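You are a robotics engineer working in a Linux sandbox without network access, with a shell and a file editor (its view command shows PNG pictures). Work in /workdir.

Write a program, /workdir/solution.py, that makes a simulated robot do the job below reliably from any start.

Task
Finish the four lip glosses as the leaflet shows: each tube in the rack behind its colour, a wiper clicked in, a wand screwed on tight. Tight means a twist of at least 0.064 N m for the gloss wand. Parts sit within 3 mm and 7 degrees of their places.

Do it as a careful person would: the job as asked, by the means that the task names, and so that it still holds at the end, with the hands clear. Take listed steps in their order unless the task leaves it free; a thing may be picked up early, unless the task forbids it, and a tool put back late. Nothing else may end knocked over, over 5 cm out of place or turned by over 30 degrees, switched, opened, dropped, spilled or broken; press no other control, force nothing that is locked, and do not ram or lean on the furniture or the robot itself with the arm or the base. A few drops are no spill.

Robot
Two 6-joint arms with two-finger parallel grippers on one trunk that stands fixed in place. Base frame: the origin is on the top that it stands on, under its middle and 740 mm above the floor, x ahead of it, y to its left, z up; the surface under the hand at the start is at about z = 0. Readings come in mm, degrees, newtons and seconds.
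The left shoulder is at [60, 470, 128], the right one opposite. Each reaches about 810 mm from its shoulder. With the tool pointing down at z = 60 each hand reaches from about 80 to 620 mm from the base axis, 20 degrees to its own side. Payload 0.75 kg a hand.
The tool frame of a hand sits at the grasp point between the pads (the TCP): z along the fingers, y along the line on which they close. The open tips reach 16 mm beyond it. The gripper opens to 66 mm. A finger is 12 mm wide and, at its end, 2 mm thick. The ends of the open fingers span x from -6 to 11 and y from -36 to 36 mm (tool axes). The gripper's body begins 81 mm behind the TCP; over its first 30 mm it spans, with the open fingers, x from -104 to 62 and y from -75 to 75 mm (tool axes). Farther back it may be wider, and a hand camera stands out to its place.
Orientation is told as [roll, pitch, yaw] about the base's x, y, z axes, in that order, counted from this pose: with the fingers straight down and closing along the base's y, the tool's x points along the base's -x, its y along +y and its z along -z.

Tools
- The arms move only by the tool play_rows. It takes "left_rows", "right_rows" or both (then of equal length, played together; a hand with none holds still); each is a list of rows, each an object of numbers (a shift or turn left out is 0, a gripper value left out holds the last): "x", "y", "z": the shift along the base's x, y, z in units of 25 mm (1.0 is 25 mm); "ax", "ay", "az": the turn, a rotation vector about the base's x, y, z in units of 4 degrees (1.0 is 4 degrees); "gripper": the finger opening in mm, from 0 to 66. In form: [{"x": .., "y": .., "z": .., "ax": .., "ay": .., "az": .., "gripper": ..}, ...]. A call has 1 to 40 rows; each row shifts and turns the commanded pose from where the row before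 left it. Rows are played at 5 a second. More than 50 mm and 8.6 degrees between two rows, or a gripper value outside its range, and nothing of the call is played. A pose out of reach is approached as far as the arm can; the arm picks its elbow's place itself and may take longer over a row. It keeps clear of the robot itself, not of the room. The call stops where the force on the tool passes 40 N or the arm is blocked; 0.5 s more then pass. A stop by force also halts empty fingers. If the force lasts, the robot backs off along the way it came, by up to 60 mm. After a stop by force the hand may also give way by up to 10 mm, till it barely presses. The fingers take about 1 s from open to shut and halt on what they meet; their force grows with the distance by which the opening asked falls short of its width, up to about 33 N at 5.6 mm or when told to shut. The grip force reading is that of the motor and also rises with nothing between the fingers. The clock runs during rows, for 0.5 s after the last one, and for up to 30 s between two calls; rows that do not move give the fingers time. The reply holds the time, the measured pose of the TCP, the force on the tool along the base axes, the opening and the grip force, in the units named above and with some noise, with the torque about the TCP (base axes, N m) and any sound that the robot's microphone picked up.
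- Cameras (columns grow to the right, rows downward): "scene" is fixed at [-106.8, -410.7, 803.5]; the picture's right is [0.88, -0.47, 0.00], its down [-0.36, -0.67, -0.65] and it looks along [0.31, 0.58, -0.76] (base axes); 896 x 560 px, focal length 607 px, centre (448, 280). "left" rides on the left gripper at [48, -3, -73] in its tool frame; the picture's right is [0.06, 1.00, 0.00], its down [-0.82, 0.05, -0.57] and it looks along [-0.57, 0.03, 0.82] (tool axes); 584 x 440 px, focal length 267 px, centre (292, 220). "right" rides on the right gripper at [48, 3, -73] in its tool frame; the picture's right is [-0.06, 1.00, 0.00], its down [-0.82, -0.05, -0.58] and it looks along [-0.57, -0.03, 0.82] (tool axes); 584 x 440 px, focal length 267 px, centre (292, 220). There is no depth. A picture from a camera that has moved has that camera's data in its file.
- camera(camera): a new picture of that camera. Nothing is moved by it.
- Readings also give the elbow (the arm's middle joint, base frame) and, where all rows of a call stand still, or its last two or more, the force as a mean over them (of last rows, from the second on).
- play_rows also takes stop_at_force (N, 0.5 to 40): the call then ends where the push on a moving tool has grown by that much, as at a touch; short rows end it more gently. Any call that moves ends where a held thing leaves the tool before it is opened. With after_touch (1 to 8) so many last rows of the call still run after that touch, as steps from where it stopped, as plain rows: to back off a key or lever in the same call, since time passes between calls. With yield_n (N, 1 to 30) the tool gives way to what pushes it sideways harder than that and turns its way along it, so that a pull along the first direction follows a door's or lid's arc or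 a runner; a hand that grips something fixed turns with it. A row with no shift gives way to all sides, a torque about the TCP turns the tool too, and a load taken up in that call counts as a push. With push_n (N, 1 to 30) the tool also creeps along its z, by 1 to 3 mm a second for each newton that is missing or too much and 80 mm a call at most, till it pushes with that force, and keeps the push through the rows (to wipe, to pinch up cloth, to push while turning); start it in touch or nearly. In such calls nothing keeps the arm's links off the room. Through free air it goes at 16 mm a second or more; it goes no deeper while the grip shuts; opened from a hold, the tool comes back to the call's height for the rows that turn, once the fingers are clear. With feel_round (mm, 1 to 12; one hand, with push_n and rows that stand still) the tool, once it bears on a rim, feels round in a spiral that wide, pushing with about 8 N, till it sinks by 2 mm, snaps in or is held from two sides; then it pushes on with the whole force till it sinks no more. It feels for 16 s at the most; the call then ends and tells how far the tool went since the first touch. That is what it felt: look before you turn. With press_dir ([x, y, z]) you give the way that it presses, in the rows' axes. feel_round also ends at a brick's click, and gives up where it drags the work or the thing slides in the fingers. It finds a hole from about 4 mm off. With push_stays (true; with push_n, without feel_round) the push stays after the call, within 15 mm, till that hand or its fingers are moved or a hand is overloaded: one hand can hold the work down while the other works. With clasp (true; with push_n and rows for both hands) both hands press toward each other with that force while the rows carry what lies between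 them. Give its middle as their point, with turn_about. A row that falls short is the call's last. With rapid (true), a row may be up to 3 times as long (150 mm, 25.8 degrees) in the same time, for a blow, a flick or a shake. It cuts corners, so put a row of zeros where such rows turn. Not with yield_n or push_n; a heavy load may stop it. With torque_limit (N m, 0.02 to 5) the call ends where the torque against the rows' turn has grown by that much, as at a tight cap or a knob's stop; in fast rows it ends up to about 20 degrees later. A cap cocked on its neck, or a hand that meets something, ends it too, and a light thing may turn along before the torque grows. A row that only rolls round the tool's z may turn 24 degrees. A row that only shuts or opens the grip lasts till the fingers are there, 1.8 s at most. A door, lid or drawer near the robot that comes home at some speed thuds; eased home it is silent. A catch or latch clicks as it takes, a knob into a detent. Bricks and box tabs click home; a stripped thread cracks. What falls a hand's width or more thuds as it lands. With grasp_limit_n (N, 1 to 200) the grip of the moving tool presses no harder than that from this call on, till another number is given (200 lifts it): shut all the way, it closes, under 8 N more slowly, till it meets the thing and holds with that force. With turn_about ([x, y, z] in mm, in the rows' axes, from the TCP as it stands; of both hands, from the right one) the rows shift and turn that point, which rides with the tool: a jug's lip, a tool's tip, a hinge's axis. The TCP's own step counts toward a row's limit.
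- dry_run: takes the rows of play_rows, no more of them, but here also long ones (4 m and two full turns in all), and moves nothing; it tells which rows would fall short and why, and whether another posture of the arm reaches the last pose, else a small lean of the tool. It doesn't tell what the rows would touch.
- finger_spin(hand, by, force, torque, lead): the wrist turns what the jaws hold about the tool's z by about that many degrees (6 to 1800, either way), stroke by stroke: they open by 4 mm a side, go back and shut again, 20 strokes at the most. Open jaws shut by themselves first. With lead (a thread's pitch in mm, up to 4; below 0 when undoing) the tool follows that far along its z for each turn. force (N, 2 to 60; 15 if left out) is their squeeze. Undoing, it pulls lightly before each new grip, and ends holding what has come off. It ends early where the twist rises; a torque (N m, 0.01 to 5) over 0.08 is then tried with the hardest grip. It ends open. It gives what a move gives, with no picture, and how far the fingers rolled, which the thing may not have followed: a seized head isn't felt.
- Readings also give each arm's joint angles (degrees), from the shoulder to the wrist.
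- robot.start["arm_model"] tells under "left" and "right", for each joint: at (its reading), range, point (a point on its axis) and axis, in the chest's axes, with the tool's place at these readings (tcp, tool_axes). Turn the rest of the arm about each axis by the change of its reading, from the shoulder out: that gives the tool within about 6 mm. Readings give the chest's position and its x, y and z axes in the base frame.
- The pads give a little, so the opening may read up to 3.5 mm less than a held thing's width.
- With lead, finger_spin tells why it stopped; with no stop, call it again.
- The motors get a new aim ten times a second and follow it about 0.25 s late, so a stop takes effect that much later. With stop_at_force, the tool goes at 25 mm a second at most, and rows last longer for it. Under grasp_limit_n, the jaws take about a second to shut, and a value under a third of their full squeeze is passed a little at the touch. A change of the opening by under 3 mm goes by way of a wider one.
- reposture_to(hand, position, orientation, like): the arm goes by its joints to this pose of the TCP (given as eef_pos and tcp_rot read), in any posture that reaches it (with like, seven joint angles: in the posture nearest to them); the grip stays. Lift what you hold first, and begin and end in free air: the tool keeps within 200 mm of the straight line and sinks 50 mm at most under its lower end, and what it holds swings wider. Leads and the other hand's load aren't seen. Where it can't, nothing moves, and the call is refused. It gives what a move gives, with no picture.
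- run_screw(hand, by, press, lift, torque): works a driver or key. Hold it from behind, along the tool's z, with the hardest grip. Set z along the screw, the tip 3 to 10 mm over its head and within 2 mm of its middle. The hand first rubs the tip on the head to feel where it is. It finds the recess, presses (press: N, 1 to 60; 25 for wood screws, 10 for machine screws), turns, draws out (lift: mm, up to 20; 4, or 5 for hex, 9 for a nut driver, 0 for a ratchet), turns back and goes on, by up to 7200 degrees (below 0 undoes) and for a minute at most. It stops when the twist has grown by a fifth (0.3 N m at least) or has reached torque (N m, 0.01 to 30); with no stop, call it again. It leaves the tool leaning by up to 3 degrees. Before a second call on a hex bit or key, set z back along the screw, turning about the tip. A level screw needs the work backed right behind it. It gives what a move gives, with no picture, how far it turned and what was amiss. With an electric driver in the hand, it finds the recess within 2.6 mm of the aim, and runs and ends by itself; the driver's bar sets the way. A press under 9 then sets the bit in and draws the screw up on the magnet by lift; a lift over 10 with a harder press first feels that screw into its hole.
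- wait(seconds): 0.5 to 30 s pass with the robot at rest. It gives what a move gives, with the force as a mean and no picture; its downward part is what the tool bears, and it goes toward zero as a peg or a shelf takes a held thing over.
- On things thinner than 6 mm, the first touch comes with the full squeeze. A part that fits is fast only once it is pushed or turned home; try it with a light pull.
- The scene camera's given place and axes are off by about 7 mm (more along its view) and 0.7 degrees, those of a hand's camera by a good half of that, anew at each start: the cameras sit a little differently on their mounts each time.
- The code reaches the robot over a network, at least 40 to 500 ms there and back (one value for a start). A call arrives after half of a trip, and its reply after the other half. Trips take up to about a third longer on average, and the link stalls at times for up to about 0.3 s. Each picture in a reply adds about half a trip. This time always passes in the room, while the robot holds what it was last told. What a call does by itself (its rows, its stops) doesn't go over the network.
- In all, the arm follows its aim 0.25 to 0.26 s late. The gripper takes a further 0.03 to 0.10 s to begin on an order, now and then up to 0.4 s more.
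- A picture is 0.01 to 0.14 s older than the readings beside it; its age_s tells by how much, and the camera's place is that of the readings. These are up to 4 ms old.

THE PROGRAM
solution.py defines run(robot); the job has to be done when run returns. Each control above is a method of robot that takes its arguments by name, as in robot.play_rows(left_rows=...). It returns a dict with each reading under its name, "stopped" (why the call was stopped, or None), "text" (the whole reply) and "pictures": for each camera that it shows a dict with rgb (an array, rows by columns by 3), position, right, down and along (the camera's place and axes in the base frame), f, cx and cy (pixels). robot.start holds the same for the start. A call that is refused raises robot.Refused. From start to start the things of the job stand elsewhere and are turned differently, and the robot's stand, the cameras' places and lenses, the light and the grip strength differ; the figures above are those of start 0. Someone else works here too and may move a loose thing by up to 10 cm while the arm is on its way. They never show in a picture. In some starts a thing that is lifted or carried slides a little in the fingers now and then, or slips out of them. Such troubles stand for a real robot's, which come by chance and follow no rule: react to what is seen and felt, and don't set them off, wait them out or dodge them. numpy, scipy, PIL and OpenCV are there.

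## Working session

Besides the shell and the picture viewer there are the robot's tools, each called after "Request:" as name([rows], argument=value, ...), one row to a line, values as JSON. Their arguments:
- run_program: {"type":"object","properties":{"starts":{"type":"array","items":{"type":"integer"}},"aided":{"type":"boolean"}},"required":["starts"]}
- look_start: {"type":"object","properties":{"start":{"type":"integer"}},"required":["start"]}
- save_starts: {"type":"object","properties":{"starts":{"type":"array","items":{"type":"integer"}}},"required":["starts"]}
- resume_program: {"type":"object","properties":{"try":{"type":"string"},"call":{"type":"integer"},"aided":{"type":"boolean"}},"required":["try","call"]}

Start 0 reads:
time_s: 0.0
left_eef_pos: [360.7, 382.9, 297.5]
left_tcp_rot: [0.4, 1.1, 0.0]
left_contact_force: [1.0, -0.2, 0.3]
left_ft_torque: [0.02, -0.04, 0.02]
left_width: 66.2
left_finger_force: 0.0
left_joint angles: [16.2, -6.7, 0.0, 84.3, -0.1, 103.6, 16.1]
left_elbow: [85.9, 463.0, 432.1]
right_eef_pos: [349.5, -35.4, 214.8]
right_tcp_rot: [-1.1, 0.8, 0.7]
right_contact_force: [3.4, 5.4, 2.3]
right_ft_torque: [-0.06, 0.05, -0.02]
right_width: 65.7
right_finger_force: 0.1
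right_joint angles: [56.3, 41.9, 0.0, 28.0, 0.1, 111.4, 55.7]
right_elbow: [197.6, -266.9, 313.6]
chest position: [-0.2, 0.2, 127.9]
chest axes: [[1.0, 0.0004, 0.0], [-0.0004, 1.0, 0.0], [0.0, 0.0, 1.0]]
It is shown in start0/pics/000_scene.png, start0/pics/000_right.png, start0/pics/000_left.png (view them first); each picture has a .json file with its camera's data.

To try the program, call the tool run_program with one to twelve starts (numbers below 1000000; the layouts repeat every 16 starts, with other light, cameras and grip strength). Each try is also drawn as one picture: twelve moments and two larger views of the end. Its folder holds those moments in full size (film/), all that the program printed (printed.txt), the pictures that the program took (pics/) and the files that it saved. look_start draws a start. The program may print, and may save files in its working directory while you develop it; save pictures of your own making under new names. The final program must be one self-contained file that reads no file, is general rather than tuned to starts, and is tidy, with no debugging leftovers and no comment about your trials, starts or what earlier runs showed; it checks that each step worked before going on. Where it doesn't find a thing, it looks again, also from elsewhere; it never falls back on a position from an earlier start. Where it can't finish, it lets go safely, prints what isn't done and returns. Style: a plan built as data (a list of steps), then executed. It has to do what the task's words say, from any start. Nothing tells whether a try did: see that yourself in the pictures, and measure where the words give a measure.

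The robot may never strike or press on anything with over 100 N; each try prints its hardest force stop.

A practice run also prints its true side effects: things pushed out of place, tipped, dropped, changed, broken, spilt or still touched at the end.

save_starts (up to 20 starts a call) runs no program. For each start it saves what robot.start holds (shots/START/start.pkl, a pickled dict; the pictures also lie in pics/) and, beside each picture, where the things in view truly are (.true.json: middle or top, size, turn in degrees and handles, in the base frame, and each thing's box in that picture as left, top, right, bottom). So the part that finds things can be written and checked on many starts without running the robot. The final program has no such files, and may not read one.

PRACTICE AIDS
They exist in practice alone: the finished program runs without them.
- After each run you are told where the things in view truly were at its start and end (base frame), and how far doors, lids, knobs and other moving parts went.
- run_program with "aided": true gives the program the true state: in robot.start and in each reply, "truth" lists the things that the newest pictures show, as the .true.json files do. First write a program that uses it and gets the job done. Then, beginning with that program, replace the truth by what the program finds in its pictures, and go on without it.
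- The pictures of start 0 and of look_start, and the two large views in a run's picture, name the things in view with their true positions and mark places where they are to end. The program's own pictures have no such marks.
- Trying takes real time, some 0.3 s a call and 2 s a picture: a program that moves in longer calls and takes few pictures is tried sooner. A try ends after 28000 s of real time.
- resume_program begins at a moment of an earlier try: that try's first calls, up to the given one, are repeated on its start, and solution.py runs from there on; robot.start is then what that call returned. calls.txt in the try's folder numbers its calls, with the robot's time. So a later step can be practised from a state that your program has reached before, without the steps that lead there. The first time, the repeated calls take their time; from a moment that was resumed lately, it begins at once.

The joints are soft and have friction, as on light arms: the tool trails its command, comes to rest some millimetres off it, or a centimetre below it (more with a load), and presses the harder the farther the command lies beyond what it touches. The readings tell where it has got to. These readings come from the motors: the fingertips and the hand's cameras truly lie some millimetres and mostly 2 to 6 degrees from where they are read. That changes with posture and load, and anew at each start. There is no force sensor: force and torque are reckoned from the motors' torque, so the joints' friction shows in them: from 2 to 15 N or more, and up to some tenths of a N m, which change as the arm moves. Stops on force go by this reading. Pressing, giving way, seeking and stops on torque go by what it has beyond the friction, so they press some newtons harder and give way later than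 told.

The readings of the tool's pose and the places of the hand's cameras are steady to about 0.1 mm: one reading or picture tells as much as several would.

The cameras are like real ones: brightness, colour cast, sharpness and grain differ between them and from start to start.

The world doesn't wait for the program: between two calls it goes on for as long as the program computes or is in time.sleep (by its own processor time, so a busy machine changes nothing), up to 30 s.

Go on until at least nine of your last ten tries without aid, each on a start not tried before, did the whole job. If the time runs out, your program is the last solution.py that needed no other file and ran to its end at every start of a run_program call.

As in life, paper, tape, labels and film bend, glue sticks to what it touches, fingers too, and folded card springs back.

```bash
cd /workdir; ls -laR . | head -60; cat start0/pics/*.json; nproc; free -g; python3 -c "import cv2, scipy, numpy; print(cv2.__version__, scipy.__version__, numpy.__version__)"
```

```text
.:
total 16
drwxr-xr-x  4 agent agent 4096 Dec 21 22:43 .
drwxr-xr-x 22 root  root  4096 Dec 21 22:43 ..
drwxr-xr-x  2 agent agent 4096 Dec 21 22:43 pics
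drwxr-xr-x  3 agent agent 4096 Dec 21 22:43 start0

./pics:
total 8
drwxr-xr-x 2 agent agent 4096 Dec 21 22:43 .
drwxr-xr-x 4 agent agent 4096 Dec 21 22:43 ..

./start0:
total 12
drwxr-xr-x 3 agent agent 4096 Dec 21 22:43 .
drwxr-xr-x 4 agent agent 4096 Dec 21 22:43 ..
drwxr-xr-x 2 agent agent 4096 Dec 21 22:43 pics

./start0/pics:
total 1280
drwxr-xr-x 2 agent agent   4096 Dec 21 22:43 .
drwxr-xr-x 3 agent agent   4096 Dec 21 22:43 ..
-rw-r--r-- 1 agent agent    194 Jan  1  1970 000_left.json
-rw-r--r-- 1 agent agent 312609 Jan  1  1970 000_left.png
-rw-r--r-- 1 agent agent    195 Jan  1  1970 000_right.json
-rw-r--r-- 1 agent agent 299350 Jan  1  1970 000_right.png
-rw-r--r-- 1 agent agent    195 Jan  1  1970 000_scene.json
-rw-r--r-- 1 agent agent 668489 Jan  1  1970 000_scene.png
{"position": [314.8, 379.3, 371.8], "right": [-0.0598, 0.9981, 0.0099], "down": [0.8281, 0.0442, 0.559], "along": [0.5575, 0.0416, -0.8291], "f": 267.1, "cx": 292.0, "cy": 220.0, "age_s": 0.024}{"position": [302.5, -30.6, 288.3], "right": [0.0474, 0.9988, -0.0179], "down": [0.825, -0.029, 0.5644], "along": [0.5632, -0.0415, -0.8252], "f": 267.1, "cx": 292.0, "cy": 220.0, "age_s": 0.017}{"position": [-106.8, -410.7, 803.5], "right": [0.8816, -0.472, 0.0], "down": [-0.3574, -0.6675, -0.6532], "along": [0.3083, 0.5758, -0.7572], "f": 607.4, "cx": 448.0, "cy": 280.0, "age_s": 0.04}2
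               total        used        free      shared  buff/cache   available
Mem:               3           0           3           0           0           3
Swap:              0           0           0
4.12.0 1.16.1 2.3.5
```

View /workdir/start0/pics/000_scene.png

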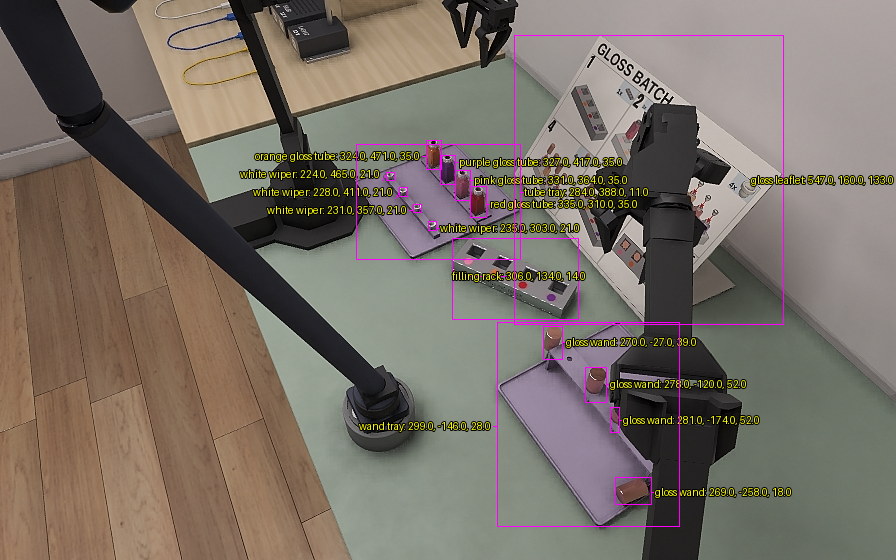

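View /workdir/start0/pics/000_right.png

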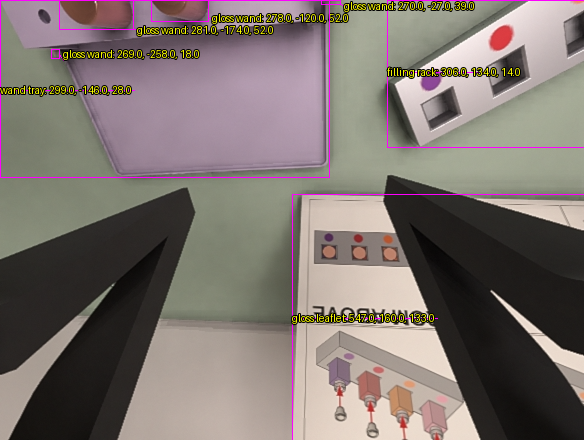

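View /workdir/start0/pics/000_left.png

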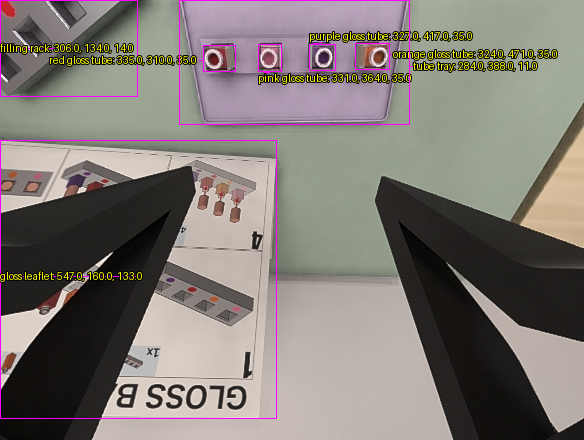

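Request:
save_starts(starts=[0,1,2,3,4,5,6,7,8,9,10,11,12,13,14,15])

```text
shots/0: start.pkl, pics/000_scene.true.json, pics/000_right.true.json, pics/000_left.true.json
shots/1: start.pkl, pics/000_scene.true.json, pics/000_right.true.json, pics/000_left.true.json
shots/2: start.pkl, pics/000_scene.true.json, pics/000_right.true.json, pics/000_left.true.json
shots/3: start.pkl, pics/000_scene.true.json, pics/000_right.true.json, pics/000_left.true.json
shots/4: start.pkl, pics/000_scene.true.json, pics/000_right.true.json, pics/000_left.true.json
shots/5: start.pkl, pics/000_scene.true.json, pics/000_right.true.json, pics/000_left.true.json
shots/6: start.pkl, pics/000_scene.true.json, pics/000_right.true.json, pics/000_left.true.json
shots/7: start.pkl, pics/000_scene.true.json, pics/000_right.true.json, pics/000_left.true.json
shots/8: start.pkl, pics/000_scene.true.json, pics/000_right.true.json, pics/000_left.true.json
shots/9: start.pkl, pics/000_scene.true.json, pics/000_right.true.json, pics/000_left.true.json
shots/10: start.pkl, pics/000_scene.true.json, pics/000_right.true.json, pics/000_left.true.json
shots/11: start.pkl, pics/000_scene.true.json, pics/000_right.true.json, pics/000_left.true.json
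shots/12: start.pkl, pics/000_scene.true.json, pics/000_right.true.json, pics/000_left.true.json
shots/13: start.pkl, pics/000_scene.true.json, pics/000_right.true.json, pics/000_left.true.json
shots/14: start.pkl, pics/000_scene.true.json, pics/000_right.true.json, pics/000_left.true.json
shots/15: start.pkl, pics/000_scene.true.json, pics/000_right.true.json, pics/000_left.true.json
```

Request:
look_start(start=1)

```text
time_s: 0.0
left_eef_pos: [349.1, 230.8, 245.2]
left_tcp_rot: [0.8, 0.9, -0.1]
left_contact_force: [0.8, 0.1, 0.1]
left_ft_torque: [-0.03, -0.02, -0.03]
left_width: 65.9
left_finger_force: 0.1
left_joint angles: [39.6, 4.0, 0.0, 81.9, 0.0, 95.4, 39.4]
left_elbow: [121.1, 419.7, 420.8]
right_eef_pos: [348.5, -49.3, 216.0]
right_tcp_rot: [-1.1, 0.8, 0.5]
right_contact_force: [0.1, 0.2, -0.2]
right_ft_torque: [-0.02, -0.04, 0.02]
right_width: 66.2
right_finger_force: 0.1
right_joint angles: [55.5, 36.3, 0.0, 38.0, 0.1, 107.0, 55.0]
right_elbow: [186.8, -284.6, 332.8]
chest position: [-0.2, -0.1, 128.1]
chest axes: [[1.0, 0.0004, 0.0], [-0.0004, 1.0, 0.0], [0.0, 0.0, 1.0]]
pictures: runs/002_start1/pics/000_scene.png, runs/002_start1/pics/000_right.png, runs/002_start1/pics/000_left.png
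```

```bash
cd /workdir; ls -R shots/0 runs; for f in shots/0/pics/*.true.json; do echo $f; cat $f; echo; done; python3 -c "
import pickle
s=pickle.load(open('shots/0/start.pkl','rb'))
for k,v in s.items():
    if k=='pictures':
        for c,p in v.items(): print(c,{a:(b if a!='rgb' else b.shape) for a,b in p.items()})
    else: print(k,':',v)
"
```

```text
runs:
002_start1

runs/002_start1:
pics

runs/002_start1/pics:
000_left.json
000_left.png
000_right.json
000_right.png
000_scene.json
000_scene.png

shots/0:
pics
start.pkl

shots/0/pics:
000_left.json
000_left.png
000_left.true.json
000_right.json
000_right.png
000_right.true.json
000_scene.json
000_scene.png
000_scene.true.json
shots/0/pics/000_left.true.json
{"time_s": 0.0, "things": [{"name": "filling rack", "centre": [306.0, 134.0, 14.0], "size": [208.0, 62.0, 27.0], "yaw": -59.0, "tilt": 0, "foot_top_z": [0.0, 27.0], "box": [0, 0, 137, 96]}, {"name": "pink gloss tube", "centre": [331.0, 364.0, 35.0], "size": [22.0, 22.0, 59.0], "yaw": -86.0, "tilt": 0, "foot_top_z": [5.0, 64.0], "box": [258, 44, 281, 71]}, {"name": "orange gloss tube", "centre": [324.0, 471.0, 35.0], "size": [22.0, 22.0, 59.0], "yaw": -86.0, "tilt": 0, "foot_top_z": [5.0, 64.0], "box": [355, 43, 389, 69]}, {"name": "red gloss tube", "centre": [335.0, 310.0, 35.0], "size": [22.0, 22.0, 59.0], "yaw": -86.0, "tilt": 0, "foot_top_z": [5.0, 64.0], "box": [203, 45, 235, 71]}, {"name": "purple gloss tube", "centre": [327.0, 417.0, 35.0], "size": [22.0, 22.0, 59.0], "yaw": -86.0, "tilt": 0, "foot_top_z": [5.0, 64.0], "box": [309, 44, 335, 70]}, {"name": "white wiper", "centre": [224.0, 465.0, 21.0], "size": [14.0, 14.0, 12.0], "yaw": 94.0, "tilt": 0, "foot_top_z": [15.0, 27.0]}, {"name": "gloss wand", "centre": [270.0, -27.0, 39.0], "size": [23.0, 23.0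, 78.0], "yaw": 114.0, "tilt": 3, "foot_top_z": [-1.0, 79.0]}, {"name": "white wiper", "centre": [228.0, 411.0, 21.0], "size": [14.0, 14.0, 12.0], "yaw": 94.0, "tilt": 0, "foot_top_z": [15.0, 27.0]}, {"name": "gloss wand", "centre": [278.0, -120.0, 52.0], "size": [23.0, 23.0, 78.0], "yaw": 93.0, "tilt": 0, "foot_top_z": [13.0, 91.0]}, {"name": "white wiper", "centre": [231.0, 357.0, 21.0], "size": [14.0, 14.0, 12.0], "yaw": 94.0, "tilt": 0, "foot_top_z": [15.0, 27.0]}, {"name": "gloss wand", "centre": [281.0, -174.0, 52.0], "size": [23.0, 23.0, 78.0], "yaw": 93.0, "tilt": 0, "foot_top_z": [13.0, 91.0]}, {"name": "white wiper", "centre": [235.0, 303.0, 21.0], "size": [14.0, 14.0, 12.0], "yaw": 94.0, "tilt": 0, "foot_top_z": [15.0, 27.0]}, {"name": "gloss wand", "centre": [269.0, -258.0, 18.0], "size": [23.0, 23.0, 78.0], "yaw": -99.0, "tilt": 92, "foot_top_z": [0.0, 35.0]}, {"name": "wand tray", "centre": [299.0, -146.0, 28.0], "size": [240.0, 240.0, 55.0], "yaw": -87.0, "tilt": 0, "foot_top_z": [0.0, 55.0]}, {"name": "tube tray", "centre": [284.0, 388.0, 11.0], "size": [240.0, 240.0, 22.0], "yaw": -86.0, "tilt": 0, "foot_top_z": [0.0, 22.0], "box": [179, 0, 409, 124]}, {"name": "gloss leaflet", "centre": [547.0, 160.0, 133.0], "size": [420.0, 193.0, 265.0], "yaw": -91.0, "tilt": 0, "foot_top_z": [0.0, 265.0], "box": [0, 140, 276, 418]}]}
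shots/0/pics/000_right.true.json
{"time_s": 0.0, "things": [{"name": "filling rack", "centre": [306.0, 134.0, 14.0], "size": [208.0, 62.0, 27.0], "yaw": -59.0, "tilt": 0, "foot_top_z": [0.0, 27.0], "box": [387, 0, 584, 147]}, {"name": "pink gloss tube", "centre": [331.0, 364.0, 35.0], "size": [22.0, 22.0, 59.0], "yaw": -86.0, "tilt": 0, "foot_top_z": [5.0, 64.0]}, {"name": "orange gloss tube", "centre": [324.0, 471.0, 35.0], "size": [22.0, 22.0, 59.0], "yaw": -86.0, "tilt": 0, "foot_top_z": [5.0, 64.0]}, {"name": "red gloss tube", "centre": [335.0, 310.0, 35.0], "size": [22.0, 22.0, 59.0], "yaw": -86.0, "tilt": 0, "foot_top_z": [5.0, 64.0]}, {"name": "purple gloss tube", "centre": [327.0, 417.0, 35.0], "size": [22.0, 22.0, 59.0], "yaw": -86.0, "tilt": 0, "foot_top_z": [5.0, 64.0]}, {"name": "white wiper", "centre": [224.0, 465.0, 21.0], "size": [14.0, 14.0, 12.0], "yaw": 94.0, "tilt": 0, "foot_top_z": [15.0, 27.0]}, {"name": "gloss wand", "centre": [270.0, -27.0, 39.0], "size": [23.0, 23.0, 78.0], "yaw": 114.0, "tilt": 3, "foot_top_z": [-1.0, 79.0], "box": [321, 0, 340, 4]}, {"name": "white wiper", "centre": [228.0, 411.0, 21.0], "size": [14.0, 14.0, 12.0], "yaw": 94.0, "tilt": 0, "foot_top_z": [15.0, 27.0]}, {"name": "gloss wand", "centre": [278.0, -120.0, 52.0], "size": [23.0, 23.0, 78.0], "yaw": 93.0, "tilt": 0, "foot_top_z": [13.0, 91.0], "box": [151, 0, 208, 21]}, {"name": "white wiper", "centre": [231.0, 357.0, 21.0], "size": [14.0, 14.0, 12.0], "yaw": 94.0, "tilt": 0, "foot_top_z": [15.0, 27.0]}, {"name": "gloss wand", "centre": [281.0, -174.0, 52.0], "size": [23.0, 23.0, 78.0], "yaw": 93.0, "tilt": 0, "foot_top_z": [13.0, 91.0], "box": [59, 0, 133, 29]}, {"name": "white wiper", "centre": [235.0, 303.0, 21.0], "size": [14.0, 14.0, 12.0], "yaw": 94.0, "tilt": 0, "foot_top_z":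 [15.0, 27.0]}, {"name": "gloss wand", "centre": [269.0, -258.0, 18.0], "size": [23.0, 23.0, 78.0], "yaw": -99.0, "tilt": 92, "foot_top_z": [0.0, 35.0], "box": [51, 49, 59, 58]}, {"name": "wand tray", "centre": [299.0, -146.0, 28.0], "size": [240.0, 240.0, 55.0], "yaw": -87.0, "tilt": 0, "foot_top_z": [0.0, 55.0], "box": [0, 0, 329, 177]}, {"name": "tube tray", "centre": [284.0, 388.0, 11.0], "size": [240.0, 240.0, 22.0], "yaw": -86.0, "tilt": 0, "foot_top_z": [0.0, 22.0]}, {"name": "gloss leaflet", "centre": [547.0, 160.0, 133.0], "size": [420.0, 193.0, 265.0], "yaw": -91.0, "tilt": 0, "foot_top_z": [0.0, 265.0], "box": [292, 194, 584, 440]}]}
shots/0/pics/000_scene.true.json
{"time_s": 0.0, "things": [{"name": "filling rack", "centre": [306.0, 134.0, 14.0], "size": [208.0, 62.0, 27.0], "yaw": -59.0, "tilt": 0, "foot_top_z": [0.0, 27.0], "box": [452, 238, 578, 319]}, {"name": "pink gloss tube", "centre": [331.0, 364.0, 35.0], "size": [22.0, 22.0, 59.0], "yaw": -86.0, "tilt": 0, "foot_top_z": [5.0, 64.0], "box": [455, 170, 470, 200]}, {"name": "orange gloss tube", "centre": [324.0, 471.0, 35.0], "size": [22.0, 22.0, 59.0], "yaw": -86.0, "tilt": 0, "foot_top_z": [5.0, 64.0], "box": [426, 140, 441, 169]}, {"name": "red gloss tube", "centre": [335.0, 310.0, 35.0], "size": [22.0, 22.0, 59.0], "yaw": -86.0, "tilt": 0, "foot_top_z": [5.0, 64.0], "box": [470, 186, 486, 217]}, {"name": "purple gloss tube", "centre": [327.0, 417.0, 35.0], "size": [22.0, 22.0, 59.0], "yaw": -86.0, "tilt": 0, "foot_top_z": [5.0, 64.0], "box": [440, 155, 455, 184]}, {"name": "white wiper", "centre": [224.0, 465.0, 21.0], "size": [14.0, 14.0, 12.0], "yaw": 94.0, "tilt": 0, "foot_top_z": [15.0, 27.0], "box": [386, 172, 394, 180]}, {"name": "gloss wand", "centre": [270.0, -27.0, 39.0], "size": [23.0, 23.0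, 78.0], "yaw": 114.0, "tilt": 3, "foot_top_z": [-1.0, 79.0], "box": [543, 326, 562, 359]}, {"name": "white wiper", "centre": [228.0, 411.0, 21.0], "size": [14.0, 14.0, 12.0], "yaw": 94.0, "tilt": 0, "foot_top_z": [15.0, 27.0], "box": [399, 187, 407, 196]}, {"name": "gloss wand", "centre": [278.0, -120.0, 52.0], "size": [23.0, 23.0, 78.0], "yaw": 93.0, "tilt": 0, "foot_top_z": [13.0, 91.0], "box": [585, 367, 606, 402]}, {"name": "white wiper", "centre": [231.0, 357.0, 21.0], "size": [14.0, 14.0, 12.0], "yaw": 94.0, "tilt": 0, "foot_top_z": [15.0, 27.0], "box": [413, 204, 421, 212]}, {"name": "gloss wand", "centre": [281.0, -174.0, 52.0], "size": [23.0, 23.0, 78.0], "yaw": 93.0, "tilt": 0, "foot_top_z": [13.0, 91.0], "box": [610, 407, 619, 432]}, {"name": "white wiper", "centre": [235.0, 303.0, 21.0], "size": [14.0, 14.0, 12.0], "yaw": 94.0, "tilt": 0, "foot_top_z": [15.0, 27.0], "box": [428, 221, 436, 230]}, {"name": "gloss wand", "centre": [269.0, -258.0, 18.0], "size": [23.0, 23.0, 78.0], "yaw": -99.0, "tilt": 92, "foot_top_z": [0.0, 35.0], "box": [615, 477, 651, 504]}, {"name": "wand tray", "centre": [299.0, -146.0, 28.0], "size": [240.0, 240.0, 55.0], "yaw": -87.0, "tilt": 0, "foot_top_z": [0.0, 55.0], "box": [497, 322, 679, 526]}, {"name": "tube tray", "centre": [284.0, 388.0, 11.0], "size": [240.0, 240.0, 22.0], "yaw": -86.0, "tilt": 0, "foot_top_z": [0.0, 22.0], "box": [356, 144, 520, 259]}, {"name": "gloss leaflet", "centre": [547.0, 160.0, 133.0], "size": [420.0, 193.0, 265.0], "yaw": -91.0, "tilt": 0, "foot_top_z": [0.0, 265.0], "box": [514, 35, 783, 324]}]}
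stopped : None
text : time_s: 0.0
left_eef_pos: [360.7, 382.9, 297.5]
left_tcp_rot: [0.4, 1.1, 0.0]
left_contact_force: [1.0, -0.2, 0.3]
left_ft_torque: [0.02, -0.04, 0.02]
left_width: 66.2
left_finger_force: 0.0
left_joint angles: [16.2, -6.7, 0.0, 84.3, -0.1, 103.6, 16.1]
left_elbow: [85.9, 463.0, 432.1]
right_eef_pos: [349.5, -35.4, 214.8]
right_tcp_rot: [-1.1, 0.8, 0.7]
right_contact_force: [3.4, 5.4, 2.3]
right_ft_torque: [-0.06, 0.05, -0.02]
right_width: 65.7
right_finger_force: 0.1
right_joint angles: [56.3, 41.9, 0.0, 28.0, 0.1, 111.4, 55.7]
right_elbow: [197.6, -266.9, 313.6]
chest position: [-0.2, 0.2, 127.9]
chest axes: [[1.0, 0.0004, 0.0], [-0.0004, 1.0, 0.0], [0.0, 0.0, 1.0]]
time_s : 0.0
left_eef_pos : [360.7, 382.9, 297.5]
left_tcp_rot : [0.4, 1.1, 0.0]
left_contact_force : [1.0, -0.2, 0.3]
left_ft_torque : [0.02, -0.04, 0.02]
left_width : 66.2
left_finger_force : 0.0
left_joint angles : [16.2, -6.7, 0.0, 84.3, -0.1, 103.6, 16.1]
left_elbow : [85.9, 463.0, 432.1]
right_eef_pos : [349.5, -35.4, 214.8]
right_tcp_rot : [-1.1, 0.8, 0.7]
right_contact_force : [3.4, 5.4, 2.3]
right_ft_torque : [-0.06, 0.05, -0.02]
right_width : 65.7
right_finger_force : 0.1
right_joint angles : [56.3, 41.9, 0.0, 28.0, 0.1, 111.4, 55.7]
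right_elbow : [197.6, -266.9, 313.6]
chest position : [-0.2, 0.2, 127.9]
chest axes : [[1.0, 0.0004, 0.0], [-0.0004, 1.0, 0.0], [0.0, 0.0, 1.0]]
scene {'position': array([-106.8, -410.7,  803.5]), 'right': array([ 0.8816, -0.472 ,  0.    ]), 'down': array([-0.3574, -0.6675, -0.6532]), 'along': array([ 0.3083,  0.5758, -0.7572]), 'f': 607.4, 'cx': 448.0, 'cy': 280.0, 'age_s': 0.04, 'rgb': (560, 896, 3)}
right {'position': array([302.5, -30.6, 288.3]), 'right': array([ 0.0474,  0.9988, -0.0179]), 'down': array([ 0.825 , -0.029 ,  0.5644]), 'along': array([ 0.5632, -0.0415, -0.8252]), 'f': 267.1, 'cx': 292.0, 'cy': 220.0, 'age_s': 0.017, 'rgb': (440, 584, 3)}
left {'position': array([314.8, 379.3, 371.8]), 'right': array([-0.0598,  0.9981,  0.0099]), 'down': array([0.8281, 0.0442, 0.559 ]), 'along': array([ 0.5575,  0.0416, -0.8291]), 'f': 267.1, 'cx': 292.0, 'cy': 220.0, 'age_s': 0.024, 'rgb': (440, 584, 3)}
arm_model : {'left': {'at': [16.21, -6.65, 0.0, 84.28, -0.07, 103.59, 16.08], 'range': [[-175.0, 175.0], [-104.0, 70.0], [0.0, 0.0], [2.0, 178.0], [-175.0, 175.0], [-105.0, 126.0], [-175.0, 175.0]], 'point': [[60.0, 470.0, -48.0], [60.0, 470.0, 0.0], [60.0, 470.0, 0.0], [83.4, 463.2, 304.9], [271.0, 408.7, 347.8], [364.8, 381.4, 369.2], [362.7, 382.1, 264.5]], 'axis': [[0.0, 0.0, -1.0], [0.2791, 0.9603, 0.0], [0.0, 0.0, 0.0], [0.2791, 0.9603, 0.0], [-0.938, 0.2727, -0.2142], [0.2789, 0.9603, 0.0012], [0.0201, -0.0071, 0.9998]], 'slides': [False, False, False, False, False, False, False], 'tcp': [360.9, 382.8, 169.5], 'tool_axes': [[-0.9998, 0.0011, 0.0193], [0.0013, 1.0, 0.007], [-0.0193, 0.0071, -0.9998]]}, 'right': {'at': [56.31, 41.92, 0.0, 27.99, 0.06, 111.43, 55.65], 'range': [[-175.0, 175.0], [-104.0, 70.0], [0.0, 0.0], [2.0, 178.0], [-175.0, 175.0], [-105.0, 126.0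], [-175.0, 175.0]], 'point': [[60.0, -470.0, -48.0], [60.0, -470.0, 0.0], [60.0, -470.0, 0.0], [195.7, -266.4, 183.5], [299.9, -110.1, 252.2], [352.0, -31.9, 286.6], [350.6, -33.9, 181.8]], 'axis': [[0.0, 0.0, 1.0], [-0.8321, 0.5547, 0.0], [0.0, 0.0, 0.0], [-0.8321, 0.5547, 0.0], [0.5209, 0.7814, 0.3436], [-0.8323, 0.5544, 0.001], [-0.0137, -0.0188, -0.9997]], 'slides': [False, False, False, False, False, False, False], 'tcp': [349.3, -35.7, 86.9], 'tool_axes': [[-0.9999, -0.011, 0.0131], [-0.0112, 0.9998, -0.0187], [-0.0129, -0.0188, -0.9997]]}}
```

View /workdir/runs/002_start1/pics/000_scene.png

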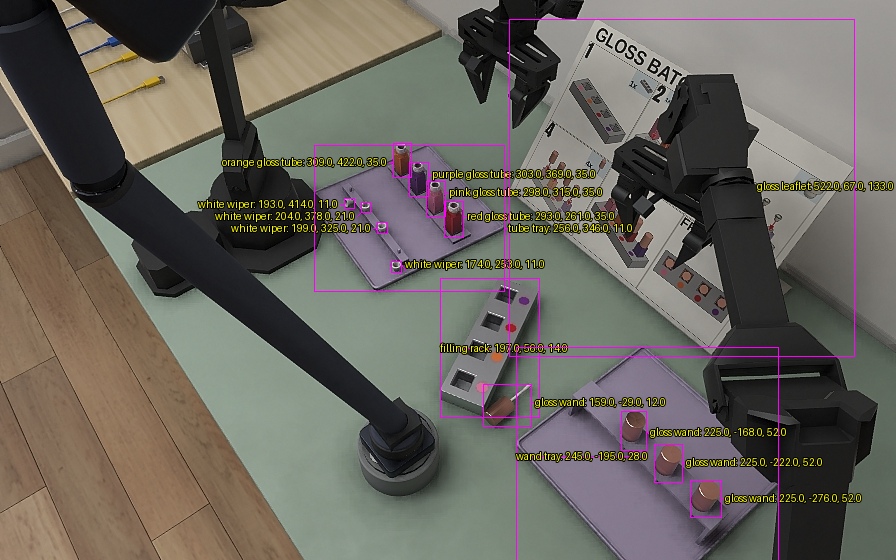

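```bash
cd /workdir; python3 -c "
import json,pickle
for s in range(16):
    t=json.load(open(f'shots/{s}/pics/000_scene.true.json'))['things']
    st=pickle.load(open(f'shots/{s}/start.pkl','rb'))
    print('---',s, st['left_eef_pos'],st['right_eef_pos'], st['scene']['position'], st['scene']['f'], st['left']['f'], st['right']['f'], st['chest position'])
    for x in t:
        print('  ',x['name'],x['centre'],x['size'],'yaw',x['yaw'],'tilt',x['tilt'],x['foot_top_z'], 'box' in x)
"; python3 -c "
import cv2,numpy as np
for k in range(4):
    ims=[cv2.imread(f'/workdir/shots/{s}/pics/000_scene.png') for s in range(4*k,4*k+4)]
    cv2.imwrite(f'/tmp/m{k}.png',np.vstack([np.hstack(ims[:2]),np.hstack(ims[2:])]))
"
```

```text
Traceback (most recent call last):
  File "<string>", line 6, in <module>
    print('---',s, st['left_eef_pos'],st['right_eef_pos'], st['scene']['position'], st['scene']['f'], st['left']['f'], st['right']['f'], st['chest position'])
                                                           ~~^^^^^^^^^
KeyError: 'scene'
```

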